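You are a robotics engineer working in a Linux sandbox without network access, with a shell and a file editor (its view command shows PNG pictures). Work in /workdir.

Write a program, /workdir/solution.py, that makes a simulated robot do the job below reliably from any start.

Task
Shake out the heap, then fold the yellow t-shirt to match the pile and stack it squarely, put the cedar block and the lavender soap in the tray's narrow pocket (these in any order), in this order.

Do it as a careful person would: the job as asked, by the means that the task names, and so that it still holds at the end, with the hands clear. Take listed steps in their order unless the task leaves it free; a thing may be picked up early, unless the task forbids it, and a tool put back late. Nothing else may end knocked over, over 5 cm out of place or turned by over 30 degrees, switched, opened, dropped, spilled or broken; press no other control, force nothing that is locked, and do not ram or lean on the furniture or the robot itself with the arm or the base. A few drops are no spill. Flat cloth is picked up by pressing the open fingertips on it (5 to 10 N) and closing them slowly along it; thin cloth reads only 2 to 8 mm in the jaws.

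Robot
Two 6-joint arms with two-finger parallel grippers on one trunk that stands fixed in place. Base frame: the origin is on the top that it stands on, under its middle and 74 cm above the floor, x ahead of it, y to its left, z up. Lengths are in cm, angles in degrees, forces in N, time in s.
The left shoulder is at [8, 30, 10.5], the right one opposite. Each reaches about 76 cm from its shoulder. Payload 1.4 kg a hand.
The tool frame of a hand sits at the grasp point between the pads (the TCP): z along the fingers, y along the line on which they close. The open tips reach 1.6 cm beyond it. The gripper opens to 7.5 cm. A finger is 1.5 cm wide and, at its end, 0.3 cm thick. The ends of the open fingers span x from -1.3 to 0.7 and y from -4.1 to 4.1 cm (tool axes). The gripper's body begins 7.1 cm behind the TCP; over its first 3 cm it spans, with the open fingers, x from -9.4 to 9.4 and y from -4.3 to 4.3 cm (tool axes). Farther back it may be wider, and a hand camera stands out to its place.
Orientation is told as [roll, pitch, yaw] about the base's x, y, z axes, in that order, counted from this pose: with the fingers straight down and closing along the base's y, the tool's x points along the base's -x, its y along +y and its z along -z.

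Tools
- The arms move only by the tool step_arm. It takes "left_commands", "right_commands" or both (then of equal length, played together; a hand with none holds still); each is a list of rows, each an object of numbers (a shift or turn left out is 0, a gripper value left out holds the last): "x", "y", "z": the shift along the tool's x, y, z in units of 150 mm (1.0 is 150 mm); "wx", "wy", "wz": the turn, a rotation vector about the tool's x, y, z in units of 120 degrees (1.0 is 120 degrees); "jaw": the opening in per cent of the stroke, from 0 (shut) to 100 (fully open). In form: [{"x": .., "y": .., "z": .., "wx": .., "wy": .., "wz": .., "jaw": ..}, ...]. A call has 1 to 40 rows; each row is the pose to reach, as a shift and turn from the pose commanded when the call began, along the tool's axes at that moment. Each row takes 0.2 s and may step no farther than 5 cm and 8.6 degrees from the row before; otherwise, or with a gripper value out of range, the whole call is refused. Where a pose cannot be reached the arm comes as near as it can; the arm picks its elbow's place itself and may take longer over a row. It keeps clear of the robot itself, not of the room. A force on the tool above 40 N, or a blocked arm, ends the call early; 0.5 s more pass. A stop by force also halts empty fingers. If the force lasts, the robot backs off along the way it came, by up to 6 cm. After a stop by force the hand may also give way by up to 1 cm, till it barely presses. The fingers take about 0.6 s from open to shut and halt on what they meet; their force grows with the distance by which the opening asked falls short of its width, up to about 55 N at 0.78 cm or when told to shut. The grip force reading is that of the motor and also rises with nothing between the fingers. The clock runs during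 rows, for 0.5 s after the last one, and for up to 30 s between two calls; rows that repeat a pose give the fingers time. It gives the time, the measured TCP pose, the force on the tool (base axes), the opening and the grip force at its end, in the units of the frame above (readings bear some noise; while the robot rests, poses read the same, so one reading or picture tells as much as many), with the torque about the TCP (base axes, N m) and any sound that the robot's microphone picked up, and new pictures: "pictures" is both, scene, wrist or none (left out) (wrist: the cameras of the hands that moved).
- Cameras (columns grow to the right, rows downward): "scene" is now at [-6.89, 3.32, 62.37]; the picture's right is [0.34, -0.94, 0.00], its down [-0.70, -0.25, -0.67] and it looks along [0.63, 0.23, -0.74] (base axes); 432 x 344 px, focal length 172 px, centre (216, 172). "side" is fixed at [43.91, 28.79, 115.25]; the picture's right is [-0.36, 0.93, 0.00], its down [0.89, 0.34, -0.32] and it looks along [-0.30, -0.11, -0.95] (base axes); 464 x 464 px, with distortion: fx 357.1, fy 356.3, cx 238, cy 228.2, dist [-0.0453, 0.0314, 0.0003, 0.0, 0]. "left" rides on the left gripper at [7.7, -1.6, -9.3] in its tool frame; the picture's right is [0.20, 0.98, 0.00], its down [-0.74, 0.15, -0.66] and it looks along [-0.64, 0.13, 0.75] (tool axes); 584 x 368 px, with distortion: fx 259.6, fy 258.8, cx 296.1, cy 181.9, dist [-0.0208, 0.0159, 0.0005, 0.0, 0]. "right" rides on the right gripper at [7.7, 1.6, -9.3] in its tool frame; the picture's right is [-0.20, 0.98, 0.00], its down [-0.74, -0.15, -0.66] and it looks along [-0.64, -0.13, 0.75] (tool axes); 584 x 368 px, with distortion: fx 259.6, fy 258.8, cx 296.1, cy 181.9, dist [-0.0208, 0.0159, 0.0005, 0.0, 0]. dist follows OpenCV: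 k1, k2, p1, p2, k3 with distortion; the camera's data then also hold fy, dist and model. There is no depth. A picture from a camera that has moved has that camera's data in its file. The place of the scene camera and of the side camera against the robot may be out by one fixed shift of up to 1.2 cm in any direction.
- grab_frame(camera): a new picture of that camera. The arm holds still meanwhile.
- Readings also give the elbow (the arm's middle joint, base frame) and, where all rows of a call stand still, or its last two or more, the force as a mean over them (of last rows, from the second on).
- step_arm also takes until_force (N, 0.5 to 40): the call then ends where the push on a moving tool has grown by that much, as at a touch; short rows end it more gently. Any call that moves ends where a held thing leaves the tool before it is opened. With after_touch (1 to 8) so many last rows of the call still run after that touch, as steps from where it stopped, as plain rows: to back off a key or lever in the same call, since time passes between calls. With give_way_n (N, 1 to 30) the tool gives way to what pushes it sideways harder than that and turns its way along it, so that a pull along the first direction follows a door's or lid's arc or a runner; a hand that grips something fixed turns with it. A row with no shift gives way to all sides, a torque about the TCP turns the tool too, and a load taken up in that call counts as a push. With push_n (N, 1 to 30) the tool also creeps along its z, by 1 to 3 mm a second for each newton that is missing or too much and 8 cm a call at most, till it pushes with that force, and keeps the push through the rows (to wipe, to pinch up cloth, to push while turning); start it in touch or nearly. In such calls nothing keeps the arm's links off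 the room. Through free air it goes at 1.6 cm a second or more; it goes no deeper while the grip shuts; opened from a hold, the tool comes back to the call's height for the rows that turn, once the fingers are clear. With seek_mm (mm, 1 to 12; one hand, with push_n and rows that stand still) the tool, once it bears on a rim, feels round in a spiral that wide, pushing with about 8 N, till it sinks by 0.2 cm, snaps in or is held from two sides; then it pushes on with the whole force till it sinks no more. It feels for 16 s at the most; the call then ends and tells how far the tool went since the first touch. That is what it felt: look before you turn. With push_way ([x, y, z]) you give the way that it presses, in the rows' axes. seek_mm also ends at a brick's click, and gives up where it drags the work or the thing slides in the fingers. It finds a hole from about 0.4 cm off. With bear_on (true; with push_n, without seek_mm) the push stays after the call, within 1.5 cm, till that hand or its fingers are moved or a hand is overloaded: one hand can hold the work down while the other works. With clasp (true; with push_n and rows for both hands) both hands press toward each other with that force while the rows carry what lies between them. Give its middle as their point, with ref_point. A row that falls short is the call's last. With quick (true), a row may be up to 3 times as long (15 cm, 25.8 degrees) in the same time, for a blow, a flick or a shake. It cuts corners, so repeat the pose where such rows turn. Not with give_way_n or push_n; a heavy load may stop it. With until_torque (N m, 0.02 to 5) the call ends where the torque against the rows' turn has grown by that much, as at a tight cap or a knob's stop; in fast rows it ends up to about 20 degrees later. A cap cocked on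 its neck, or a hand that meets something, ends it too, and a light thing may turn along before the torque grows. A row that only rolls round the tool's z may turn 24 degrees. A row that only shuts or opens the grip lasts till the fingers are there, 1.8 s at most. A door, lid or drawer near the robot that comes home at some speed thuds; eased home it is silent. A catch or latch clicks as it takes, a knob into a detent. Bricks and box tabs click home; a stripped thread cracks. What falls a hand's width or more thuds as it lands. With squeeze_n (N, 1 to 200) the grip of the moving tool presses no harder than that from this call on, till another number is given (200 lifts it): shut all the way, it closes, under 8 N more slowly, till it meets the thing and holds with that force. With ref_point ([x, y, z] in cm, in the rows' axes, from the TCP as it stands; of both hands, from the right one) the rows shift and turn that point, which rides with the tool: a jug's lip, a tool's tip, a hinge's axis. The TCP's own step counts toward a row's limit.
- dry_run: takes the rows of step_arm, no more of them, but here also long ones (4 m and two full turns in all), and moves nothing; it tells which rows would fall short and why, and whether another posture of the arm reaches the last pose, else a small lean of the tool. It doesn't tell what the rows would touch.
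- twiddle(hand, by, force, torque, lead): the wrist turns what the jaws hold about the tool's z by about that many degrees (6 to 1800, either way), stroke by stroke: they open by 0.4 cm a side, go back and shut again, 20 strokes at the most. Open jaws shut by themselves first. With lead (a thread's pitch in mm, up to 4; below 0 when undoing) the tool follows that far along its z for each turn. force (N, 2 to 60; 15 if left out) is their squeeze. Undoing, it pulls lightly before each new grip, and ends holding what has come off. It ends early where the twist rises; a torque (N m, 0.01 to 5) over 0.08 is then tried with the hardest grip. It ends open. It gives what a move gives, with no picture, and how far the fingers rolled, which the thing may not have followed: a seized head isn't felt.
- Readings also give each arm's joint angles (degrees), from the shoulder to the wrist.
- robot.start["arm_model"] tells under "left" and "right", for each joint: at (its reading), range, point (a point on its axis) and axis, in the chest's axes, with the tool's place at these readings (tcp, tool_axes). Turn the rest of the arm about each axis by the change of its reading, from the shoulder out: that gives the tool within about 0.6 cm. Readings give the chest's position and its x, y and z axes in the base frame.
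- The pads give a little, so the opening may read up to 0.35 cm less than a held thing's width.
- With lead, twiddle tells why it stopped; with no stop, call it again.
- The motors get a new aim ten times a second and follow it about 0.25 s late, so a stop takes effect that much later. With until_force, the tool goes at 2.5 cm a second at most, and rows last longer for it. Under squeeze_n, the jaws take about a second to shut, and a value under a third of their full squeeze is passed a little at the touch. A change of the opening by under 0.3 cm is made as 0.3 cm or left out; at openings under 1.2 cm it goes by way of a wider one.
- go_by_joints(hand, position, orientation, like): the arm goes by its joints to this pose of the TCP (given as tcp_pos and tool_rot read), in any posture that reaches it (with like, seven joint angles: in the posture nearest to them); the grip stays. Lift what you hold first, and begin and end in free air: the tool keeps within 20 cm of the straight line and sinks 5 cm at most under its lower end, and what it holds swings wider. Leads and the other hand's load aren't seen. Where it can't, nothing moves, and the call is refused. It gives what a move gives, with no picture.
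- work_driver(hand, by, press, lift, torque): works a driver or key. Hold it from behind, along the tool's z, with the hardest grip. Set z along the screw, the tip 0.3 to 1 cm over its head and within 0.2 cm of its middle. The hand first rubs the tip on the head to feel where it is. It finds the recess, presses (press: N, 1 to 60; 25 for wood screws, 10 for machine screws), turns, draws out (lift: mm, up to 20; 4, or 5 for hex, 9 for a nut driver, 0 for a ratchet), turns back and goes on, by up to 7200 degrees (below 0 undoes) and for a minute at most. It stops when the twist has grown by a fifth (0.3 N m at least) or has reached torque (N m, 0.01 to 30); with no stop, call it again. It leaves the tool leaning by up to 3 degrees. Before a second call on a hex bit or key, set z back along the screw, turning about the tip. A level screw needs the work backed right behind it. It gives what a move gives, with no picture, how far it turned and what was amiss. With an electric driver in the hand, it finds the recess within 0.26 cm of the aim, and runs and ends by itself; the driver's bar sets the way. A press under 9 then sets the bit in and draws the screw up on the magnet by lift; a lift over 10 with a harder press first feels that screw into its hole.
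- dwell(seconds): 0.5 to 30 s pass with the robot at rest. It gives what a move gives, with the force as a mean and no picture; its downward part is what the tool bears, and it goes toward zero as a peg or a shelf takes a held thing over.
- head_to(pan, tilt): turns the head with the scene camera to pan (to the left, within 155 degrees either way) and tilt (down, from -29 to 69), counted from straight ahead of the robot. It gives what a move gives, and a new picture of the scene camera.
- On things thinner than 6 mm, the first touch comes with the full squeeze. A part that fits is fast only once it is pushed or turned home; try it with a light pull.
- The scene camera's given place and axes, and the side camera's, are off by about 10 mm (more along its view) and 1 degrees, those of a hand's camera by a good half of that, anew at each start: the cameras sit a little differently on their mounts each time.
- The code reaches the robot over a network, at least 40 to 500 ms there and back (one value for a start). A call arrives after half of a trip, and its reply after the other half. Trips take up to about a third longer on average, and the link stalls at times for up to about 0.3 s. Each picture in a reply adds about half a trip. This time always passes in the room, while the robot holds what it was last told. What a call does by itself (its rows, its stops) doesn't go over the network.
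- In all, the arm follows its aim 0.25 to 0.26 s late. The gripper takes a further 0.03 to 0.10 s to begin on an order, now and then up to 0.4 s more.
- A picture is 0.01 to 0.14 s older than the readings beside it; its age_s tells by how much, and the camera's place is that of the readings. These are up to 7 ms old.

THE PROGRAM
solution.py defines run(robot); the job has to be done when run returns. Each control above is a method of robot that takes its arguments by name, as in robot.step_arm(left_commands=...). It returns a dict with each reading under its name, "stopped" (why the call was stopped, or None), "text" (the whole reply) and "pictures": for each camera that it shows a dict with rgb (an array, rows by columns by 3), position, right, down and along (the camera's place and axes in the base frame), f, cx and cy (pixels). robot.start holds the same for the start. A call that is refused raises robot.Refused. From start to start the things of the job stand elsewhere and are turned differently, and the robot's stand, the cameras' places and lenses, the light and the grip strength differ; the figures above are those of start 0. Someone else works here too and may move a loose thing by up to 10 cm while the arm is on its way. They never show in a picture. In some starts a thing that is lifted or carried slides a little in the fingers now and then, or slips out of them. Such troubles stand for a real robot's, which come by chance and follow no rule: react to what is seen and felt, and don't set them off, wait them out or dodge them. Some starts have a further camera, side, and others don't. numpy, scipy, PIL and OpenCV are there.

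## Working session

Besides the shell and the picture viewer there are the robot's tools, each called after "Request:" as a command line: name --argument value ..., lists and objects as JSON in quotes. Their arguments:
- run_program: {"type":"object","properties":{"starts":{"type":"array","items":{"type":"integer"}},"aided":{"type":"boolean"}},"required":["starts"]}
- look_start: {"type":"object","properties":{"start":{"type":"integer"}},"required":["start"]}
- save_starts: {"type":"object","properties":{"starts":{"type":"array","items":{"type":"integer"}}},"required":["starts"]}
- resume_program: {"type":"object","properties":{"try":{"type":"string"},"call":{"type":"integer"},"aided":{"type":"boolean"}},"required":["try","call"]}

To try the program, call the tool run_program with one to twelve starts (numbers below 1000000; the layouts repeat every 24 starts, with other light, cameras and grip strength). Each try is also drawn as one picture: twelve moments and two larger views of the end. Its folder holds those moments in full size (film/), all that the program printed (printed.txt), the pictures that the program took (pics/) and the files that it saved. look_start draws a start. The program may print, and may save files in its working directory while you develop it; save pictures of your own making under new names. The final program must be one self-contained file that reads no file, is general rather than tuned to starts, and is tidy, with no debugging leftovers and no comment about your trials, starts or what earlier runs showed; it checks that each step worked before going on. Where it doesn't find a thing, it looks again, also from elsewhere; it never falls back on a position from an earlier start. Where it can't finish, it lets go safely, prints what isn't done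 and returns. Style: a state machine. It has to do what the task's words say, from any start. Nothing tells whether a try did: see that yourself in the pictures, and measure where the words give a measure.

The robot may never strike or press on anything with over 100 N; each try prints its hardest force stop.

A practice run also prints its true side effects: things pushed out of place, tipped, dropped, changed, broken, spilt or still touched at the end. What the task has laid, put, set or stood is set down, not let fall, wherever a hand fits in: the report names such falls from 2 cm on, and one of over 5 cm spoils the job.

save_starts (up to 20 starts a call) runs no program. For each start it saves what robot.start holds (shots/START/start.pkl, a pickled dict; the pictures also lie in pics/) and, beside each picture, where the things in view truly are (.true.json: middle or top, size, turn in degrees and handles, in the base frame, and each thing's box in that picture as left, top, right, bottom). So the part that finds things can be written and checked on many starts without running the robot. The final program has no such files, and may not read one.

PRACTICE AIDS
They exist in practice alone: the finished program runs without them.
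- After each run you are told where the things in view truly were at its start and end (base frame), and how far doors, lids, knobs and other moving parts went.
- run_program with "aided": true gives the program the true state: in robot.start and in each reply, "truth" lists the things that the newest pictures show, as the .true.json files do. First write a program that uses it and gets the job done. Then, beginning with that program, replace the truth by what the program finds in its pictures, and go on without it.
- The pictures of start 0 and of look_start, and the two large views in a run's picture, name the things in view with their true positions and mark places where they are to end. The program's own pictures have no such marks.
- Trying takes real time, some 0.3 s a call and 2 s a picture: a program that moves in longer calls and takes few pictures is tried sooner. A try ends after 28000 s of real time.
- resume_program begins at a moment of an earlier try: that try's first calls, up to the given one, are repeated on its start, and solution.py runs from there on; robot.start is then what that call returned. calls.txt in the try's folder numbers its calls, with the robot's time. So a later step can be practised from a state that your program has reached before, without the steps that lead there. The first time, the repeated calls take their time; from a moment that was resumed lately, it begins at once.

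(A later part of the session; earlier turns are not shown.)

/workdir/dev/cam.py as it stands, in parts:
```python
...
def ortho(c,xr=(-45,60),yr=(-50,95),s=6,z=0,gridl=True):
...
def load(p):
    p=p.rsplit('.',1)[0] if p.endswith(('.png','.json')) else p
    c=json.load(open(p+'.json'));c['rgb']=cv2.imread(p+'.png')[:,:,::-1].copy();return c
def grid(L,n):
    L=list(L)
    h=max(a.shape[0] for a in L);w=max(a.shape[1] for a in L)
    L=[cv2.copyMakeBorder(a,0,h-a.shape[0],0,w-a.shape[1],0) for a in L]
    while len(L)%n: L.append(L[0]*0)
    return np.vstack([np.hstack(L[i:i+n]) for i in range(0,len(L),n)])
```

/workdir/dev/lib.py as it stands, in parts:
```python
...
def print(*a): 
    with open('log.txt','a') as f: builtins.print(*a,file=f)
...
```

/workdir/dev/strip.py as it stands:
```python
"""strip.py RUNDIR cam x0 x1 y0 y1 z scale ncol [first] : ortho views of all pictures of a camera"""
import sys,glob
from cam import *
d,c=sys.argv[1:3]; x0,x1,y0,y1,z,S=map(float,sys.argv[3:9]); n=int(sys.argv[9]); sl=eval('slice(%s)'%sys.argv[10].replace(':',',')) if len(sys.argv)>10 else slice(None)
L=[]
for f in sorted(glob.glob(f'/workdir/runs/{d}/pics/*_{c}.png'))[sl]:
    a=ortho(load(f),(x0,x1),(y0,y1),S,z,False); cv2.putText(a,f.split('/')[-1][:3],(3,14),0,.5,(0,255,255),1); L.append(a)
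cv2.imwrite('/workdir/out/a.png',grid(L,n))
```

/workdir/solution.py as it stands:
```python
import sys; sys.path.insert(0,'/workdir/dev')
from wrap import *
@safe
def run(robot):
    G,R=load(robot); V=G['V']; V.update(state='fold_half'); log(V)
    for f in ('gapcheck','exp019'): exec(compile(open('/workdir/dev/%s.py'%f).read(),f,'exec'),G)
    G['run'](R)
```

```bash
cd /workdir; cat src/e_job.py; cat dev/exp019.py
```

```text
# ---------------------------------------------------------------- the job

WATCH = (0, 56)                                         # head pan and tilt for the work area
ASIDE = {hand: pose((24, 42 * SIDE[hand]), 15) for hand in HANDS}
PRESS = 0.7                                             # a TCP aim this low presses the tips on the table
THINGS = {"block": (5.0, 3.2), "soap": (5.6, 3.4)}      # length and width
V = {}


def closing_yaw(direction, near):
    """The yaw closest to `near` at which the fingers close along this direction."""
    return near + wrapped(bearing(direction) + 90 - near, 180)


def side_line(points, normal, span):
    """The straight edge that bounds these points towards `normal`, within a span to the left of it: (normal, offset)."""
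    along, out = points @ left_of(normal), points @ normal
    stations = [s for s in np.arange(*span, 0.5) if (np.abs(along - s) < 0.25).any()]
    if len(stations) < 6:
        raise Trouble("an edge of the shirt is not in view")
    (a, b), _ = fit_line(np.array(stations), np.array([out[np.abs(along - s) < 0.25].max() for s in stations]))
    return unit(normal - b * left_of(normal)), a / np.hypot(1, b)


def leaning(upright, towards, angle):
    """The pose with the fingers pointing that far towards a direction."""
    return upright + angle * vec(0, 0, 0, 0, heading(upright[3]) @ towards, heading(upright[3] + 90) @ towards)


def arc(starts, ends, rise=0.8):
    """The way on which held points turn over a fold line to these poses."""
    way = []
    for angle in np.linspace(0, np.pi, 7)[1:]:
        way.append({hand: starts[hand] + (ends[hand] - starts[hand]) * (1 - np.cos(angle)) / 2 for hand in ends})
        for hand, end in ends.items():
            radius = np.linalg.norm((end - starts[hand])[:2]) / 2
            way[-1][hand][2] = 2.2 + (end[2] - 2.2) * angle / np.pi + rise * radius * np.sin(angle)
    return way


class Job:
    def __init__(self, robot):
        self.robot, self.arms = robot, Arms(robot)
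        self.size = vec(22.9, 18.9)
        self.body = 31.3

    # ---- looking and moving

    def move(self, *hands):
        return Motion(self.arms, hands or HANDS)

    def view(self, z=0.5, reply=None):
        reply = reply or self.arms.reading
        if "scene" not in reply["pictures"]:
            reply = self.arms.call("grab_frame", camera="scene")
        self.picture = Picture(reply["pictures"]["scene"], self.mount)
        return Plan(self.picture, (-4, self.front + 1.5), (self.right, 42), z, self.tint)

    def shirt(self, z=0.5):
        plan = self.view(z)
        parts = plan.blobs(plan.opened(plan.coloured("shirt"), 0.3), 40)
        if not parts:
            raise Trouble("the shirt is not in view")
        return plan, ndimage.binary_fill_holes(parts[0])

    def aside(self, motion):
        motion.travel({hand: ASIDE[hand] for hand in motion.rows}).wait(1).play("scene")
        for hand in self.arms.unsure & set(motion.rows):
            self.arms.pose[hand] = ASIDE[hand]
            self.arms.settle(hand)

    def grip_pose(self, hand, place, direction, near):
        pitches = (0, 10, 20, 30, 40) if place[0] > 20 else (0, -15, -30, 10, 20)
        return self.first_reachable(hand, [pose(place, PRESS, closing_yaw(direction, near) + turn, pitch)
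                                           for turn in (0, 20, -20, 40, -40, 60, -60, 180, -180) for pitch in pitches])

    def pinch(self, grips, gap=4.0, height=8.0, first=None):
        up = lambda dz: {hand: grip + (0, 0, dz, 0, 0, 0) for hand, grip in grips.items()}
        motion = self.move(*grips).jaw(gap)
        if first:
            motion.travel(first)
        if not motion.travel(up(height)).wait(1).to(up(2.8)).to(up(1.3)).to(grips).wait(2).shut(V.get("rows", 4)).play():
            raise Trouble("the hands did not get to the shirt")
        if min(self.arms.opening(hand) for hand in grips) < 0.08:
            raise Trouble("the fingers caught no cloth")

    def let_go(self, *hands, gap=3.0):
        self.aside(self.move(*hands).jaw(gap).wait(4).by(z=3, speed=12).by(z=7))

    def carry(self, motion, pictures=None):
        if not motion.play(pictures):
            print("A hand fell short of its way.")
        if min(self.arms.opening(hand) for hand in motion.rows) < 0.05:
            raise Trouble("the shirt slipped from the fingers")

    def shake(self, motion):
        for _ in range(2):
            motion.by(z=-11, speed=60).wait(1).by(z=11, speed=60).wait(1)
        return motion

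    def follow(self, way, speed=16):
        motion = self.move(*way[0])
        for poses in way:
            motion.ease(poses, speed)
        self.carry(motion.wait(1))

    # ---- states

    def survey(self):
        self.move().by(z=4).to(ASIDE, 50).play()
        for hand in HANDS:
            self.arms.settle(hand)
        reply = self.arms.call("head_to", pan=WATCH[0], tilt=WATCH[1])
        self.mount, self.tint, self.front, self.right = calibrate(reply["pictures"]["scene"])
        return V.get("state", "clear_area")

    def spot(self, plan, name, where):
        """The middle and the long axis of a small thing, or None."""
        lit = plan.light > np.median(plan.light[plan.seen]) - 0.8
        for part in plan.blobs(plan.closed(plan.coloured(name, 0.5, 14) & lit & where, 1.2), 6):
            middle, size, angle = cv2.minAreaRect(plan.points(part).astype(np.float32))
            if 2.3 < min(size) and max(size) < 8.5:
                return vec(*middle), heading(angle if size[0] > size[1] else angle + 90)
        return None

    def find(self, name):
        plan = self.view(1.2)
        found = self.spot(plan, name, (plan.x < self.front - 0.5) & (plan.y > self.right + 0.5) & (plan.y < 28))
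        if not found:
            raise Trouble("the %s is not in view" % name)
        return found

    def first_reachable(self, hand, poses):
        for end in poses:
            low = np.array([end, end + (0, 0, 2.5, 0, 0, 0)])
            way = [np.r_[max(end[0], 26), end[1], 12, end[3:]], np.r_[end[:2], 11, end[3:]], end]
            if joint_margin(hand, low[:, :3], plain_axes(low)).min() > 3 and self.arms.can_reach({hand: way}):
                return end
        raise Trouble("the %s hand finds no way to its place" % hand)

    def take(self, hand, name, ends_only=False):
        """Picks up a small thing; gives the angle from the hand's yaw to the thing's long axis."""
        for _ in range(4):
            place, along = self.find(name)
            yaws = [bearing(along) + turn for turn in ((90, -90) if ends_only else (0, 180, 90, -90))]
            yaws = sorted(yaws, key=lambda yaw: abs(wrapped(yaw)) + 50 * (yaws.index(yaw) > 1))
            grip = self.first_reachable(hand, [pose(place, 1.9, wrapped(yaw + off), pitch) for off in (0, 20, -20, 30, -30)
                                               for pitch in (0, -15, 15, 30) for yaw in yaws])
            angle = wrapped(bearing(along) - grip[3], 180)
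            self.move(hand).jaw(7.5).travel({hand: grip + (0, 0, 9, 0, 0, 0)}).wait(1).play("wrist")
            picture = Picture(self.arms.reading["pictures"][hand])
            window = [(middle - 9, middle + 9) for middle in place]
            plan = Plan(picture, *window, 1.5, Plan(picture, *window, 1.5).greenest())
            near = self.spot(plan, name, plan.seen)
            print("take", name, place, bearing(along), near and (near[0], bearing(near[1])))
            if near and np.linalg.norm(near[0] - place) < 2.8 and abs(wrapped(bearing(near[1]) - bearing(along), 180)) < 20:
                self.move(hand).to({hand: grip}, 20).wait(1).jaw(0).wait(6).play(squeeze_n=25)
                if abs(self.arms.opening(hand) - THINGS[name][int(abs(angle) < 45)]) < 0.6:
                    return angle
                self.move(hand).jaw(7.5).wait(4).by(z=8).play()
            self.aside(self.move(hand))
        raise Trouble("the %s could not be picked up" % name)

    def put(self, hand, places):
        """Sets the held thing down on the table, in the first of these poses that the hand can reach."""
        held, end = self.arms.opening(hand), self.first_reachable(hand, places)
        if self.move(hand).by(z=6).to({hand: end + (0, 0, 6, 0, 0, 0)}).wait(1).to({hand: end}, 15).wait(2).play():
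            self.let_go(hand, gap=min(held + 2, 7.5))
        else:
            raise Trouble("a thing could not be set down")

    def clear_area(self):
        y = max(self.right + 4.5, -35)
        for name, x in (("block", min(self.front - 4, 36)), ("soap", 26)):
            if self.find(name)[0][1] > -29:
                angle = self.take("right", name)
                pitch = self.arms.pose["right"][4]
                self.put("right", [pose((x, y), 1.9, yaw, pitch) for yaw in (0, 45, 90, -45)])
        self.move("right").wait(1).play("scene", squeeze_n=200)
        return "shake_out"

    def shake_out(self):
        plan, mask = self.shirt()
        tips = opposite_tips(resampled(plan.outline(mask)), self.picture.position)
        across = unit(tips[0][0] - tips[1][0])
        grips = {}
        for hand, (tip, outward, _) in zip(HANDS, tips):
            outward = unit(outward + SIDE[hand] * across)
            grips[hand] = self.grip_pose(hand, tip - 1.4 * outward, outward, 20 * -SIDE[hand])
        self.pinch(grips, height=11)
        both = lambda x, z, span: {hand: pose((x, 5 + SIDE[hand] * span / 2), z, -SIDE[hand] * 30) for hand in HANDS}
        hem = min(self.front - 5, 37)
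        self.carry(self.shake(self.move().by(z=10).to(both(self.front + 2, 36, 44), 35)))
        self.carry(self.move().to(both(self.front, 27, 44)).to(both(hem - V.get("trail", 15), 26, 43))
                   .to({"left": pose((21, 23), 5, 0), "right": pose((max(hem - 22, 16), -17), 6, 10)}))
        self.move().jaw(4, ["left"]).wait(4).by(z=3).to({"left": pose((22, 24), 15), "right": pose((19, -23), 8, 10)}).play()
        self.aside(self.move("left"))
        return "spread"

    def spread(self):
        plan, mask = self.shirt()
        ring = resampled(plan.outline(mask))
        corner, outward, _ = max(corners(ring), key=lambda c: c[0] @ heading(-30))
        turn, near, left_yaw = {"diag": (0, 45, 45), "y": (-45, 0, 55), "x": (45, -70, -10)}[V.get("hem", "diag")]
        grip = self.grip_pose("left", corner - 1.7 * outward, heading(bearing(outward) + turn), near)
        print("corner", corner, bearing(outward), grip)
        self.pinch({"left": grip}, first={"left": pose((34, 20), 14, grip[3] / 2)})
        right_yaw, lead, span = V.get("y2", 70), V.get("lead", 9), V.get("span", 30.5)
        both = lambda x, z, ahead, above: {"left": pose((x, span - 11.5), z, left_yaw), "right": pose((x - ahead, -11.5), z + above, right_yaw)}
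        out = self.front + 4
        self.carry(self.shake(self.move().by(z=10).to(both(out, 28, 0, lead), 35)))
        self.carry(self.move().to(both(out, 8, 0, lead)).to(both(out - 8, 6, lead - 1, 2))
                   .to(both(23, 4, lead, 0)).to(both(18, 2.6, lead, 0)).wait(1), "scene")
        return "fold_near"

    def fold_near(self):
        flap, starts, ends = (self.body - self.size[1]) / 2, dict(self.arms.pose), {}
        for hand, beyond in zip(HANDS, (-1.2, V.get("lead", 9) - 1.2)):
            end = pose(starts[hand][:2] + (2 * (flap + beyond) - V.get("bend", 0.5), 0), 2.7, starts[hand][3])
            ends[hand] = leaning(end, vec(-1, 0), V.get("tilt", 20))
        self.follow(arc(starts, ends))
        self.let_go()
        return "draw_in"

    def draw_in(self):
        plan, mask = self.shirt()
        points = plan.points(mask)
        normal, edge = side_line(points, vec(-1, 0), (-18, 12))
        along = -left_of(normal)
        band = points[np.abs(points @ normal - edge + 2) < 0.6] @ along
        goal = float(np.clip(self.front - 36, 11, 16))
        grips, ends = {}, {}
        for hand, end in zip(HANDS, (band.max(), band.min())):
            if V.get("draw") == "side":
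                inset, back = 1.2, 5
                place = (edge - inset) * normal + (end - SIDE[hand] * back) * along
                grips[hand] = pose(place, PRESS, closing_yaw(normal, -90 * SIDE[hand]))
            else:
                inset, back = 2.0, 1.3
                place = (edge - inset) * normal + (end - SIDE[hand] * back) * along
                grips[hand] = pose(place, PRESS, closing_yaw(along, 0))
        span = np.linalg.norm((grips["left"] - grips["right"])[:2])
        for hand in HANDS:
            yaw = -90 * SIDE[hand] if V.get("draw") == "side" else 0
            ends[hand] = pose((max(goal + inset, 14.5 if yaw else 0), V.get("mid", -2) + SIDE[hand] * span / 2), 2.4, yaw)
        self.pinch(grips)
        self.carry(self.move().by(z=2.2).to(ends, 15).wait(1))
        self.let_go()
        return "fold_far"

    def fold_far(self):
        plan, mask = self.shirt()
        points, ring = plan.points(mask), resampled(plan.outline(mask))
        normal, edge = side_line(points, vec(-1, 0), (-16, 14))
        out, along = -normal, -left_of(normal)
        line = self.size[1] - edge
        hem = ring[(ring @ (out + along)).argmax()]
        cuff = ring[(ring @ (out - 0.4 * along)).argmax()]
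        grips, ends = {}, {}
        for hand, tip in zip(HANDS, (hem, cuff)):
            if V.get("far", "x") == "x":
                place = tip - V.get("deep", 0.7) * out - SIDE[hand] * 1.3 * along
                yaw = closing_yaw(out, -90 * SIDE[hand])
            else:
                place = tip - 1.2 * out - SIDE[hand] * 1.0 * along
                yaw = closing_yaw(along, 0)
            place = place - max(0, place[0] - self.front + 2.2) * out
            grips[hand] = pose(place, PRESS, yaw)
            end = pose(place - (2 * (place @ out - line) - V.get("bend", 0.5)) * out, 3.0, yaw)
            ends[hand] = leaning(end, out, V.get("tilt", 20))
        self.pinch(grips)
        self.follow(arc(grips, ends))
        self.let_go()
        return "fold_half"

    def fold_half(self):
        plan, mask = self.shirt(1.0)
        points = plan.points(mask)
        near, near_edge = side_line(points, vec(-1, 0), (-16, 14))
        far, far_edge = side_line(points, vec(1, 0), (-14, 16))
        out = unit(far - near)
        along = left_of(out)
        collar, hem = np.quantile(points @ along, (0.002, 0.998))
        middle = lambda at: np.quantile(points[np.abs(points @ along - at) < 2] @ out, (0.005, 0.995)).mean()
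        across = middle(hem - 3.5)
        hem = (points[np.abs(points @ out - across) < 1] @ along).max()
        grip = pose(across * out + (hem - 1.2) * along, PRESS, bearing(out))
        line = collar + self.size[0] - 0.7
        end = pose(middle(collar + 6) * out + (2 * line - hem + 1.2 + 1.5) * along, 3.8, grip[3])
        print("half", collar, hem, grip, end)
        self.pinch({"left": grip}, height=6)
        way = arc({"left": grip}, {"left": end}, V.get("rise", 0.3))
        for part in (way[:2], way[2:3], way[3:4], way[4:]):
            self.follow(part, 16)
            self.robot.grab_frame(camera="scene")
        self.let_go("left")
        return "stack"

    def stack(self):
        plan, mask = self.shirt(1.5)
        points = plan.points(mask)
        sign = 1 if V.get("half", "hem") == "hem" else -1
        middle = points.mean(0)
        span = middle @ left_of(vec(0, sign))
        normal, edge = side_line(points, vec(0, sign), (span - 7, span + 7))
        length = edge - np.quantile(points @ normal, 0.002)
        across = np.quantile(points @ left_of(normal), (0.02, 0.98)).mean()
        gap, pitch = V.get("gap", 5.5), V.get("pitch", 35)
        inset = gap / 2 - 0.9
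        grip = pose((edge - inset) * normal + across * left_of(normal), PRESS, closing_yaw(normal, 0), pitch)
        grip[:2] -= TIPS * np.sin(np.radians(pitch)) * heading(grip[3])
        self.pinch({"left": grip}, gap=gap)
        pile, onward, top = V["pile"]
        yaw = bearing(onward) + 90
        at = lambda s, z: {"left": pose(pile + s * onward - TIPS * np.sin(np.radians(pitch)) * heading(yaw), top + z, yaw, pitch)}
        hang = length - inset
        last = length / 2 - inset
        motion = self.move("left").to({"left": grip + (0, -sign * 3, 9, 0, 0, 0)}, 15).to({"left": pose((30, 8), 23, -10, pitch)})
        motion.to({"left": pose((34, 26), 30, 10, pitch)}).to({"left": pose((29, 45), 31, 50, pitch)})
        self.carry(motion.to(at(last - hang - 1, hang + 4)).wait(2), "both")
        motion = self.move("left")
        for s, z in ((-hang + 1, hang), (-0.62 * hang, 0.72 * hang), (-0.3 * hang, 0.42 * hang), (-2, 4.2), (0, 2.4)):
            motion.to(at(last + s, z), 12)
        self.carry(motion.wait(1), "both")
        self.move("left").jaw(gap).wait(4).by(z=3, speed=12).by(z=7).play("both")
        self.move("left").to({"left": pose((32, 15), 16, -20)}, 50).play("both")
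        self.arms.call("head_to", pan=55, tilt=48)
        return None


def run(robot):
    job, state = Job(robot), "survey"
    while state:
        state = getattr(job, state)()
def snap(self):
    self.robot.grab_frame(camera="scene")
def fold_half(self):
    plan, mask = self.shirt(1.0)
    points = plan.points(mask)
    near, near_edge = side_line(points, vec(-1, 0), (-16, 14))
    far, far_edge = side_line(points, vec(1, 0), (-14, 16))
    out = unit(far - near)
    along = left_of(out)
    collar, hem = np.quantile(points @ along, (0.002, 0.998))
    sides = np.quantile(points[np.abs(points @ along - hem) < 5] @ out, (0.005, 0.995))
    line = collar + self.size[0] - 0.7
    grips, ends = {}, {}
    for hand, side, inward, yaw, p1, y2, p2 in zip(("left", "right"), sides[::-1], (-1, 1), (20, 15), (-22, 5), (15, 0), (-22, 18)):
        across = side + inward * 1.4
        reach = (points[np.abs(points @ out - across - 0.5 * inward) < 0.6] @ along).max()
        place = across * out + (reach - 0.9) * along
        grips[hand] = pose(place, PRESS, bearing(out) + yaw, p1)
        ends[hand] = pose(place - (2 * (place @ along - line) - 3.5) * along, 3.9, bearing(out) + y2, p2, 20 * (hand == "right"))
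    grips = eased(grips, stiffness=(2, 1, 6))[0]
    for g in grips.values():
        g[:2] -= TIPS * np.sin(np.radians(g[4])) * heading(g[3])
    print({h: g.round(1) for h, g in grips.items()})
    way = arc(grips, ends, 0.7)
    first = {"right": grips["right"] + (3, -12, 6, 0, 0, 0), "left": grips["left"] + (6, 6, 6, 0, 0, 0)}
    self.pinch(grips, gap=3.6, height=4.5, first=first)
    self.follow(way, 22); snap(self)
    m = self.move().jaw(2.5).wait(3).by(y=-4, z=-0.3, speed=10).by(z=4)
    self.aside(m.ease({"right": pose((20, -24), 12), "left": pose((37, 5), 14, 30)}, 24))
    return "flip"
def flip(self):
    plan, mask = self.shirt(1.5)
    points = plan.points(mask)
    middle = points.mean(0)
    normal, edge = side_line(points, vec(0, 1), (-middle[0] - 7, -middle[0] + 7))
    out = -left_of(normal)
    sides = np.quantile(points[points @ normal > edge - 6] @ out, (0.005, 0.995))
    length = edge - np.quantile(points @ normal, 0.002)
    gap, roll = 6.0, 22
    grips = {hand: pose(side * out + inward * 1.8 * out + (edge - 1.4) * normal, 1.7, bearing(out) + yaw, pitch, -roll)
             for hand, side, inward, yaw, pitch in zip(("left", "right"), sides[::-1], (-1, 1), (-20, -20), (-15, 15))}
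    grips = eased(grips, stiffness=(2, 1, 3))[0]
    for g in grips.values():
        g[:2] -= TIPS * np.sin(np.radians(g[4])) * heading(g[3])
    print("flip", {h: g.round(1) for h, g in grips.items()}, length)
    up = lambda dz: {hand: grip + (0, 0.3 * dz, dz, 0, 0, 0) for hand, grip in grips.items()}
    m = self.move().jaw(gap).travel({"right": up(7)["right"] + (3, -10, 0, 0, 0, 0), "left": up(7)["left"] + (5, 12, 0, 0, 0, 0)})
    m.to(up(6)).wait(1).to(up(3)).to(up(1.3)).to(grips).wait(2).jaw(0).by(z=-0.5).by(z=-0.5).wait(4).play()
    span = np.linalg.norm((grips["left"] - grips["right"])[:2]) + 0.8
    mid = (grips["left"] + grips["right"])[:2] / 2
    both = lambda p, z, a, lean=0: {h: pose(vec(*p) + SIDE[h] * span / 2 * heading(a), z, a - 25, -12 * SIDE[h], lean) for h in HANDS}
    m = self.move().ease(both(mid + (0, -2), 8, 0, -15), 12).ease(both(mid + (1, -8), 17, 0), 15).ease(both(mid + (3, -10), 25, 10), 15).ease(both((25, -2), 27, 45), 15).ease(both((19, 5), 26, 90), 15)
    self.carry(m.wait(2)); snap(self)
    hang = length - 1
    m = self.move()
    for s, z in ((18, hang + 1), (25, 0.85 * hang), (32, 0.55 * hang), (38, 5.5), (42, 3.6)):
        m.ease(both((s, 5), z, 90, 0 if s < 30 else 15), 12)
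    self.carry(m.wait(1)); snap(self)
    self.aside(self.move().jaw(4).wait(3).by(x=3.5, z=0.5, speed=10).by(z=5).ease({"left": pose((38, 26), 12, 10), "right": pose((38, -8), 12, 10)}))
    return None
Job.fold_half, Job.flip = fold_half, flip
```

```bash
cd /workdir; ls start0/pics runs/018_start196 runs/018_start196/pics | head -80; cat dev/wrap.py; cat runs/018_start196/calls.txt | tail -40 | cut -c1-200
```

```text
runs/018_start196:
calls.txt
film
film.png
log.txt
pics
printed.txt
solution.py

runs/018_start196/pics:
093_side.json
093_side.png
097_scene.json
097_scene.png
098_left.json
098_left.png
098_scene.json
098_scene.png
099_side.json
099_side.png
100_left.json
100_left.png
100_scene.json
100_scene.png
101_side.json
101_side.png
103_left.json
103_left.png
103_scene.json
103_scene.png
104_side.json
104_side.png
105_left.json
105_left.png
105_scene.json
105_scene.png
106_side.json
106_side.png
107_scene.json
107_scene.png
108_side.json
108_side.png
112_scene.json
112_scene.png
113_side.json
113_side.png
115_scene.json
115_scene.png
116_side.json
116_side.png
120_scene.json
120_scene.png
121_side.json
121_side.png
123_scene.json
123_scene.png
124_side.json
124_side.png

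start0/pics:
000_left.json
000_left.png
000_right.json
000_right.png
000_scene.json
000_scene.png
000_side.json
000_side.png
"""Development harness: logs calls and truth, takes side pictures."""
import glob,os,time,traceback,builtins,numpy as np
def log(*a):
    with open('log.txt','a') as f: builtins.print(*a,file=f)
def number(): return int(os.getcwd().split('start')[-1].split('_')[0])
class Logged:
    def __init__(s,r,side=True): s.r=r;s.start=r.start;s.Refused=r.Refused;s.n=0;s.t0=time.time();s.side=side;s.truth={};s.take(r.start);s.job=None
    def take(s,r):
        for t in r.get('truth') or []:
            if t['name']!='folded t-shirt' or t['centre'][2]>2.5: s.truth[t['name']]=t
    def __getattr__(s,name):
        def f(**k):
            r=getattr(s.r,name)(**k); s.n+=1; s.take(r)
            import sys; fr=sys._getframe(1); names=[]
            while fr:
                if isinstance(fr.f_locals.get('self'),s.Job) and not fr.f_code.co_name.startswith('<'): names.append(fr.f_code.co_name)
                fr=fr.f_back
            if name=='dry_run':
                pass
                if 'fall short' in r['text']: log('   dry',' / '.join(l[:110] for l in r['text'].replace('hand would fall short','').replace('the arm would meet','').split('\n') if 'row' in l))
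                return r
            line=f"[{s.n}] {name[:4]} {'/'.join(names[::-1])} t={r.get('time_s')} real={time.time()-s.t0:.0f}"+(' STOP:'+str(r['stopped']) if r.get('stopped') else '')
            for h in('left','right'):
                if k.get(h+'_commands') or k.get('hand')==h:
                    line+=f" | {h[0]} {np.round(r[h+'_tcp_pos'],1).tolist()} {np.round(r[h+'_tool_rot']).astype(int).tolist()} F{np.round(r[h+'_contact_force']).astype(int).tolist()} o{r[h+'_opening']} g{r[h+'_finger_force']:.0f}"
            if name!='grab_frame': log(line.replace(', ',','))
            for l in r.get('text','').split('\n'):
                if l and (not l.startswith(('taken','time_s','left','right','chest','head')) or ' hand ' in l): log('   >',l[:260])
            if s.side and 'scene' in r['pictures'] and s.n>4 and names[-1] not in('survey','clear_area'):
                r2=s.r.grab_frame(camera='side'); s.n+=1; s.take(r2)
                t=s.truth.get('yellow t-shirt')
                if t: log('   shirt',str([t.get('own_corners'),'neck',t.get('neck'),'open',t.get('lies_open'),'top',t.get('top_z')]).replace(' ',''))
            return r
        return f
def load(robot,**k):
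    G={}
    for f in sorted(glob.glob('/workdir/src/[a-z]_*.py')): exec(compile(open(f).read(),f,'exec'),G)
    G['print']=log
    R=Logged(robot,**k); R.Job=G['Job']; return G,R
def safe(f):
    def g(robot):
        try: f(robot)
        except Exception as e: log(traceback.format_exc()); builtins.print('EXC',repr(e)[:200])
    return g
61 119.4 s step_arm
62 119.8 s grab_frame
63 130.4 s step_arm
64 138.1 s step_arm
65 140.3 s step_arm
66 143.9 s step_arm
67 144.3 s grab_frame
68 150.7 s step_arm
69 155.1 s step_arm
70 159.1 s step_arm
71 159.4 s grab_frame
72 161.4 s step_arm
73 162.4 s go_by_joints
74 163.4 s go_by_joints
75 164.6 s head_to
76 166.3 s step_arm
77 166.8 s grab_frame
78 170.2 s step_arm
79 170.8 s grab_frame
80 173.7 s step_arm
81 174.8 s step_arm
82 175.4 s grab_frame
83 177.8 s step_arm
84 178.3 s grab_frame
85 179.8 s step_arm
86 180.2 s grab_frame
87 189.8 s step_arm
88 192.7 s step_arm
89 192.9 s grab_frame
90 193.3 s grab_frame
91 196.4 s step_arm
92 201.5 s step_arm
93 201.8 s grab_frame
94 207.7 s step_arm
95 216.0 s step_arm
96 216.2 s grab_frame
97 216.6 s grab_frame
98 221.8 s step_arm
99 226.5 s step_arm
100 226.9 s grab_frame
```

View /workdir/start0/pics/000_side.png

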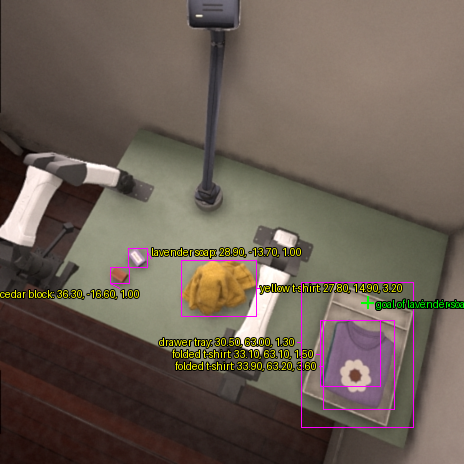

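```bash
cd /workdir; cat dev/mock2.py | head -120; cat dev/gapcheck.py; GX=12 DY=-3.6 python3 dev/mock2.py 196 >/dev/null 2>&1; cut -c1-220 /tmp/mock_start196/log.txt | tail -40
```

```text
"""Mock with drawn pictures: python3 mock2.py START  (checks logic, row limits, reach)"""
import sys; sys.path.insert(0,'/workdir/dev')
from mock import *
import cv2, cam
def shape(state,front):
    # polygons in base frame
    hx=min(front-5,37)
    if state=='spread': return [(hx,19.6),(hx,-11.6),(hx-26,-11.6),(hx-26,-17),(hx-34,-15),(hx-34,24),(hx-26,26),(hx-26,19.6)]
    if state=='fold_near': return [(15,23.5),(15,-3),(9,-6),(9,-13),(15,-16),(26,-19),(36,-19),(46,-16),(54,-13),(52,-6),(46.3,-3),(46.3,23.5)]
    if state=='draw_in': return [(21,23.5),(21,-17),(26,-19),(36,-19),(46,-16),(54,-13),(52,-6),(46.3,-3),(46.3,23.5)]
    g=float(os.environ.get('GX',np.clip(front-36,11,16))); dy=float(os.environ.get('DY',0))
    if state=='fold_far': return [(g,20),(g,-21),(g+5,-22.5),(g+15,-22.5),(g+25,-20),(g+33,-16),(g+31,-9),(g+25.3,-6),(g+25.3,20)]
    if state=='fold_half': return [(g,20+dy),(g,-22+dy),(g+18,-22+dy),(g+18,20+dy)]
    if state in('stack','flip'): return [(g,0),(g,-22),(g+19,-22),(g+19,0)]
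class M2(Mock):
    def __init__(s,i):
        Mock.__init__(s,i); s.pic=cam.load('/workdir/runs/009_start13/pics/003_scene.png')
    def reply(s,pics=()):
        s.st['stopped']=None
        r=Mock.reply(s,[p for p in pics if p!='scene'])
        if 'scene' in pics:
            fr=sys._getframe(1);names=[];job=None
            while fr:
                if type(fr.f_locals.get('self')).__name__=='Job': names.append(fr.f_code.co_name); job=fr.f_locals['self']; G=fr.f_globals
                fr=fr.f_back
            r['pictures']['scene']=s.pic
            if job is not None and not hasattr(job,'_patched'):
                job._patched=True; job.take=lambda *a,**k:0; view=job.view
                def v(*a,**k):
                    fr=sys._getframe(1);names=[]
                    while fr:
                        if fr.f_locals.get('self') is job: names.append(fr.f_code.co_name)
                        fr=fr.f_back
                    poly=shape(names[-1],job.front)
                    if poly:
                        P=G['Picture'](s.pic,job.mount); im=s.pic['rgb'].copy()
                        col=im[tuple(P.pixels([20,-12,0])[::-1].astype(int))].astype(float)
                        cv2.fillPoly(im,[P.pixels([(10,40,0),(52,40,0),(52,-40,0),(10,-40,0)]).astype(np.int32)],col.tolist())
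                        cv2.fillPoly(im,[(P.pixels(np.c_[poly,np.full(len(poly),.5)])*8).astype(np.int32)],np.clip(col*np.exp([.29,0,-.57])*1.2,0,255).tolist(),shift=3)
                        job.arms.reading=dict(job.arms.reading,pictures={'scene':dict(s.pic,rgb=im)})
                    return view(*a,**k)
                job.view=v
        return r
    def grab_frame(s,camera): return {'pictures':s.reply([camera])['pictures'],'text':''}
    def step_arm(s,**k):
        r=Mock.step_arm(s,**k); r['left_finger_force']=r['right_finger_force']=50; return r
    def dry_run(s,**k): return {'text':'ok'}
if __name__=='__main__':
    i=int(sys.argv[1]);d=f'/tmp/mock_start{i}';os.makedirs(d,exist_ok=True);os.chdir(d)
    if os.path.exists('log.txt'): os.remove('log.txt')
    m=M2(i);runpy.run_path(sys.argv[2] if len(sys.argv)>2 else '/workdir/solution.py')['run'](m);print('mock time',m.st['time_s'])
_step=Arms.step
def step(self, rows, **o):
    n=len(next(iter(rows.values())))
    B=[bulk(h,*(map(np.array,zip(*[r[:2] for r in rows[h]])) if h in rows else (np.tile(self.aim[h][0],(n,1)),np.tile(self.aim[h][1],(n,1,1))))) for h in HANDS]
    g=room(*B); own=np.minimum(*[np.minimum(room(b[:,14:],b[:,:7]),room(b,POLE)) for b in B])
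    if g.min()<2.5 or own.min()<1.5: print('   gap %.1f row %d own %.1f row %d of %d'%(g.min(),g.argmin(),own.min(),own.argmin(),n))
    return _step(self,rows,**o)
Arms.step=step
{'state': 'fold_half'}
[1] step survey t=1.7 real=0 | l [24.0,42.0,15.0] [0,0,0] F[1,-1,0] o7.5 g50 | r [24.0,-42.0,15.0] [0,0,0] F[0,0,-1] o7.5 g50
[2] go_b survey t=3.2 real=0 | l [24.0,42.0,15.0] [0,0,0] F[1,-1,0] o7.5 g0
[3] go_b survey t=4.7 real=0 | r [24.0,-42.0,15.0] [0,0,0] F[0,0,-1] o7.5 g0
[4] head survey t=5.9 real=0
{'left': array([ 29.1,  15.7,   0.7,  25. , -29.4,   0.3]), 'right': array([13.2, 15.4,  0.7,  5.5, -2.3,  2.9])}
   gap 1.1 row 7 own 3.2 row 5 of 19
[5] step fold_half/pinch t=10.4 real=0 | l [29.0,15.7,0.7] [0,29,25] F[1,-1,0] o0.5 g50 | r [13.2,15.4,0.7] [3,2,6] F[0,0,-1] o0.5 g50
   gap 2.8 row 0 own -1.4 row 14 of 25
[6] step fold_half/follow/carry t=16.1 real=1 | l [28.5,-18.4,3.9] [-21,25,7] F[1,-1,0] o0.5 g50 | r [13.3,-18.6,3.9] [8,-20,-2] F[0,0,-1] o0.5 g50
   shirt [[[31.5,4.3,0.1],[25.3,0.6,0.1],[15.9,7.5,0.1],[32.7,-4.1,0.1]],'neck',[16.0,-0.8,0.5],'open',0.21,'top',11.1]
   gap 3.2 row 9 own -0.8 row 5 of 24
[9] step fold_half/aside t=21.6 real=1 | l [24.0,42.0,15.0] [0,0,0] F[1,-1,0] o2.5 g50 | r [24.0,-42.0,15.0] [0,0,0] F[0,0,-1] o2.5 g50
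   shirt [[[31.5,4.3,0.1],[25.3,0.6,0.1],[15.9,7.5,0.1],[32.7,-4.1,0.1]],'neck',[16.0,-0.8,0.5],'open',0.21,'top',11.1]
flip {'left': array([ 29.2,  -1.2,   1.7, -16. , -21.3, -21.8]), 'right': array([ 12.6,  -1.5,   1.7, -26.8,  24. , -22.8])} 21.819205157475228
   gap 3.7 row 12 own 1.0 row 5 of 20
[11] step flip t=26.3 real=1 | l [29.2,-1.2,0.7] [-22,21,-16] F[1,-1,0] o0.5 g50 | r [12.6,-1.5,0.7] [-23,-24,-27] F[0,0,-1] o0.5 g50
   gap 1.0 row 3 own 1.0 row 21 of 40
[12] step flip/carry t=35.0 real=2 | l [19.0,13.7,26.0] [-23,22,58] F[1,-1,0] o0.5 g50 | r [19.0,-3.7,26.0] [0,-22,65] F[0,0,-1] o0.5 g50
[13] step flip/carry t=36.1 real=2 | l [19.0,13.7,26.0] [-23,22,58] F[1,-1,0] o0.5 g50 | r [19.0,-3.7,26.0] [0,-22,65] F[0,0,-1] o0.5 g50
   shirt [[[31.5,4.3,0.1],[25.3,0.6,0.1],[15.9,7.5,0.1],[32.7,-4.1,0.1]],'neck',[16.0,-0.8,0.5],'open',0.21,'top',11.1]
[16] step flip/carry t=40.2 real=2 | l [42.0,13.7,3.6] [13,13,65] F[1,-1,0] o0.5 g50 | r [42.0,-3.7,3.6] [15,-12,65] F[0,0,-1] o0.5 g50
   shirt [[[31.5,4.3,0.1],[25.3,0.6,0.1],[15.9,7.5,0.1],[32.7,-4.1,0.1]],'neck',[16.0,-0.8,0.5],'open',0.21,'top',11.1]
[19] step flip/aside t=45.1 real=2 | l [24.0,42.0,15.0] [0,0,0] F[1,-1,0] o4.0 g50 | r [24.0,-42.0,15.0] [0,0,0] F[0,0,-1] o4.0 g50
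   shirt [[[31.5,4.3,0.1],[25.3,0.6,0.1],[15.9,7.5,0.1],[32.7,-4.1,0.1]],'neck',[16.0,-0.8,0.5],'open',0.21,'top',11.1]
```

Request:
resume_program --try "015_start196" --call 71 --aided true

```text
start 196: the program ran to its end; ended at 218 s after 25 calls; force stops 0; side effects: none; picture: runs/019_start196/film.png
truly, at the start (base frame, cm): yellow t-shirt middle [24.5, 0.6, 3.2], its own corners (two of the hem, then the upper outer ends) [[31.5, 4.3, 0.1], [25.3, 0.6, 0.1], [15.9, 7.5, 0.1], [32.7, -4.1, 0.1]], the middle of its top edge [16.0, -0.8, 0.5], 21% lying open; cedar block middle [32.2, -18.3, 1.0], turned 82.0 degrees; tray's narrow pocket top [9.9, 58.2, 0.4], turned 90.0 degrees; lavender soap middle [24.0, -23.9, 1.0], turned 102.0 degrees; folded t-shirt middle [27.5, 58.3, 3.6], turned 90.0 degrees; folded t-shirt middle [26.7, 58.2, 1.5], turned 89.0 degrees; drawer tray middle [24.1, 58.1, 1.3], turned 90.0 degrees
truly, at the end (base frame, cm): yellow t-shirt middle [34.6, 4.9, 1.5], its own corners (two of the hem, then the upper outer ends) [[29.6, -0.6, 0.3], [28.9, 12.2, 1.5], [30.1, 2.8, 0.3], [27.7, 6.9, 2.0]], the middle of its top edge [24.0, 5.9, 0.2], 28% lying open; cedar block middle [36.2, -34.8, 1.0], turned 93.0 degrees; tray's narrow pocket top [9.9, 58.2, 0.4], turned 90.0 degrees; lavender soap middle [26.2, -35.0, 1.0], turned 109.0 degrees; folded t-shirt middle [27.5, 58.3, 3.6], turned 90.0 degrees; folded t-shirt middle [26.7, 58.2, 1.5], turned 89.0 degrees; drawer tray middle [24.1, 58.1, 1.3], turned 90.0 degrees
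```

```bash
cd /workdir; cut -c1-250 runs/019_start196/log.txt; cd dev; python3 strip.py 019_start196 side 2 48 -32 76 2 4.5 3
```

```text
{'state': 'fold_half'}
[1] step survey t=161.5 real=3 | l [24.2,42.0,15.5] [0,0,0] F[2,0,2] o3.01 g0 | r [24.1,-42.0,15.4] [0,0,0] F[2,0,2] o2.98 g0
[2] go_b survey t=162.5 real=4 | l [24.0,42.0,15.1] [0,0,0] F[2,0,0] o3.01 g0
[3] go_b survey t=163.5 real=5 | r [24.0,-42.1,15.1] [0,0,0] F[2,-1,2] o2.98 g0
[4] head survey t=164.7 real=7
{'left': array([ 28.8,  17.2,   0.7,  31.7, -30.7,   1.2]), 'right': array([13.2, 15.7,  0.7,  4.2, -1.4,  2.3])}
   gap 1.5 row 7 own 3.1 row 5 of 19
[5] step fold_half/pinch t=170.8 real=44 | l [28.8,16.7,2.4] [-1,32,32] F[1,0,7] o0.24 g55 | r [13.1,15.5,2.6] [3,2,4] F[1,0,7] o0.35 g56
   gap 3.4 row 2 own -1.1 row 12 of 23
[6] step fold_half/follow/carry t=176.8 real=111 | l [28.9,-18.2,4.4] [-27,22,-2] F[0,-1,1] o0.24 g55 | r [13.9,-18.0,4.2] [17,-15,-6] F[-2,2,2] o0.34 g55
   shirt [[[18.4,-17.7,4.0],[26.2,-17.5,3.5],[16.4,-15.8,1.4],[23.2,-16.9,0.6]],'neck',[21.6,-24.3,0.2],'open',0.27,'top',5.1]
   gap 4.4 row 0 own -0.7 row 5 of 24
[9] step fold_half/aside t=184.6 real=188 | l [29.0,-20.9,4.2] [-33,19,-5] F[-5,7,0] o2.53 g0 | r [14.1,-19.1,4.0] [17,-15,-6] F[-1,1,1] o2.53 g0
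   > right hand out of reach, approached as far as the arm can: row 5 (row 5: the arm would meet the robot's body; short by 1.4 cm and 0.0 degrees)
   shirt [[[18.7,-19.8,3.0],[25.3,-22.4,3.4],[16.4,-15.9,1.5],[23.3,-17.6,0.7]],'neck',[21.1,-24.9,0.2],'open',0.27,'top',4.9]
[11] go_b fold_half/aside t=186.8 real=210 | r [23.9,-41.8,14.9] [0,-1,0] F[-2,2,-2] o2.53 g0
[12] go_b fold_half/aside t=188.7 real=226 | l [24.4,42.1,15.0] [0,0,0] F[1,0,2] o2.53 g0
   shirt [[[20.4,-20.1,3.0],[27.5,-21.5,1.8],[17.7,-16.1,1.6],[24.7,-16.6,0.7]],'neck',[23.9,-24.1,0.2],'open',0.28,'top',4.7]
flip {'left': array([ 29.1,  -3.6,   1.7, -13.5, -23.8, -24.1]), 'right': array([ 13.2,  -4.5,   1.7, -32.3,  24.5, -24.6])} 21.639966967423277
[15] step flip t=194.6 real=257 | l [29.0,-3.8,2.9] [-27,24,-14] F[0,1,6] o0.64 g37 | r [13.4,-3.9,1.9] [-22,-24,-33] F[1,4,7] o0.62 g25
   gap 2.0 row 20 own -0.7 row 5 of 40
[16] step flip/carry t=200.1 real=323 | l [28.8,-4.2,3.4] [-25,26,-16] F[-7,5,0] o0.64 g38 | r [13.3,-4.7,3.1] [-21,-19,-36] F[-1,-1,0] o0.43 g55
   > left hand out of reach, approached as far as the arm can: row 19 (row 19: the arm would meet the other arm; short by 1.9 cm and 4.0 degrees)
   > right hand out of reach, approached as far as the arm can: row 19 (row 19: the arm would meet the other arm; short by 1.1 cm and 2.0 degrees)
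   > the right forearm leant on something, up to 4 N
A hand fell short of its way.
   shirt [[[19.2,-19.8,2.8],[27.1,-20.7,0.9],[17.0,-15.9,1.6],[24.0,-16.6,0.7]],'neck',[22.8,-24.1,0.2],'open',0.25,'top',4.4]
   gap -0.1 row 3 own 1.2 row 3 of 36
[19] step flip/carry t=209.4 real=427 | l [42.5,12.2,3.8] [11,15,64] F[-4,0,0] o0.57 g34 | r [41.4,-3.3,3.7] [18,-10,64] F[-6,1,0] o0.41 g55
   shirt [[[29.4,-0.4,0.4],[29.5,12.4,1.7],[30.1,2.9,0.3],[27.9,7.2,2.2]],'neck',[24.4,6.4,0.3],'open',0.26,'top',3.9]
[22] step flip/aside t=215.6 real=458 | l [25.0,42.2,14.4] [1,-2,-1] F[3,1,2] o3.98 g0 | r [24.3,-42.3,15.6] [-2,1,-1] F[1,-1,1] o4.0 g0
   shirt [[[29.6,-0.6,0.3],[28.9,12.2,1.5],[30.1,2.8,0.3],[27.7,6.9,2.0]],'neck',[24.0,5.9,0.2],'open',0.28,'top',3.7]
[24] go_b flip/aside t=217.1 real=461 | r [24.1,-42.0,15.0] [0,0,0] F[1,1,1] o4.0 g0
[25] go_b flip/aside t=218.1 real=462 | l [23.9,41.9,14.6] [0,1,0] F[0,1,-1] o3.98 g0
```

View /workdir/out/a.png

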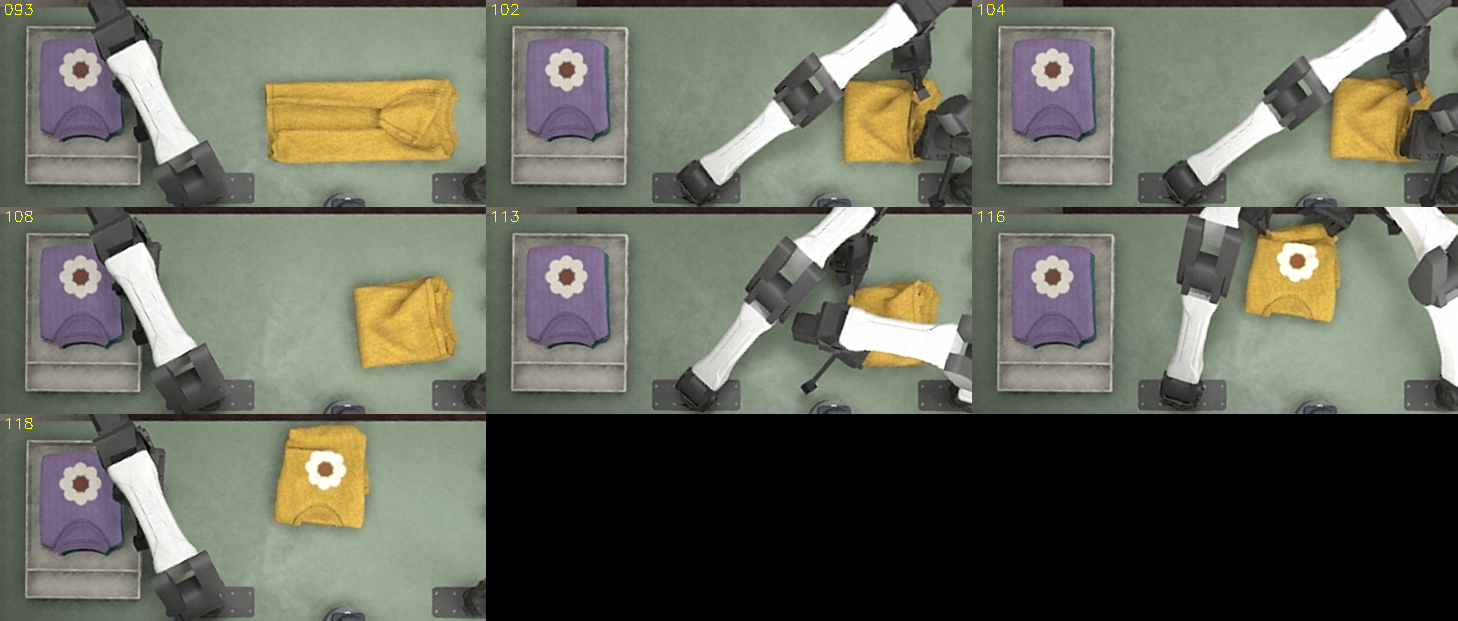

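```bash
cd /workdir/dev; cat strip.py; ls ../runs/019_start196/pics | grep png | tr '\n' ' '; python3 - <<'E'
import cam,cv2,numpy as np
ims=[]
for f,c in(('102_side',(21,-14)),('108_side',(22,-14)),('116_side',(34,5)),('118_side',(34,5)),('117_scene',(34,5)),('107_scene',(22,-14))):
    try: p=cam.load('/workdir/runs/019_start196/pics/%s.png'%f)
    except Exception as e: print(f,e); continue
    print(f)
    import inspect
    ims.append((p,c))
print(inspect.signature(cam.ortho), inspect.signature(cam.grid))
E
```

```text
"""strip.py RUNDIR cam x0 x1 y0 y1 z scale ncol [first] : ortho views of all pictures of a camera"""
import sys,glob
from cam import *
d,c=sys.argv[1:3]; x0,x1,y0,y1,z,S=map(float,sys.argv[3:9]); n=int(sys.argv[9]); sl=eval('slice(%s)'%sys.argv[10].replace(':',',')) if len(sys.argv)>10 else slice(None)
L=[]
for f in sorted(glob.glob(f'/workdir/runs/{d}/pics/*_{c}.png'))[sl]:
    a=ortho(load(f),(x0,x1),(y0,y1),S,z,False); cv2.putText(a,f.split('/')[-1][:3],(3,14),0,.5,(0,255,255),1); L.append(a)
cv2.imwrite('/workdir/out/a.png',grid(L,n))
093_side.png 097_scene.png 101_scene.png 102_side.png 103_scene.png 104_side.png 107_scene.png 108_side.png 112_scene.png 113_side.png 115_scene.png 116_side.png 117_scene.png 118_side.png 102_side
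108_side
116_side
118_side
117_scene
107_scene
(c, xr=(-45, 60), yr=(-50, 95), s=6, z=0, gridl=True) (L, n)
```

```bash
cd /workdir/dev; cat > zoom.py <<'E'
"""zoom.py NCOL SCALE HALF run/pic:x,y,z ... : ortho close-ups"""
import sys
from cam import *
n,S,H=int(sys.argv[1]),float(sys.argv[2]),float(sys.argv[3]); L=[]
for a in sys.argv[4:]:
    f,c=a.split(':'); r,p=f.split('/'); x,y,z=map(float,c.split(','))
    im=ortho(load(f'/workdir/runs/{r}/pics/{p}.png'),(x-H,x+H),(y-H,y+H),S,z,False); cv2.putText(im,r[-3:]+' '+p,(3,14),0,.5,(0,255,255),1); L.append(im)
cv2.imwrite('/workdir/out/a.png',grid(L,n))
E
R=019_start196; python3 zoom.py 3 14 16 $R/102_side:22,-14,2 $R/108_side:22,-14,2 $R/107_scene:22,-14,2 $R/116_side:34,5,2 $R/118_side:34,5,2 $R/117_scene:34,5,2
```

```text
(no output)
```

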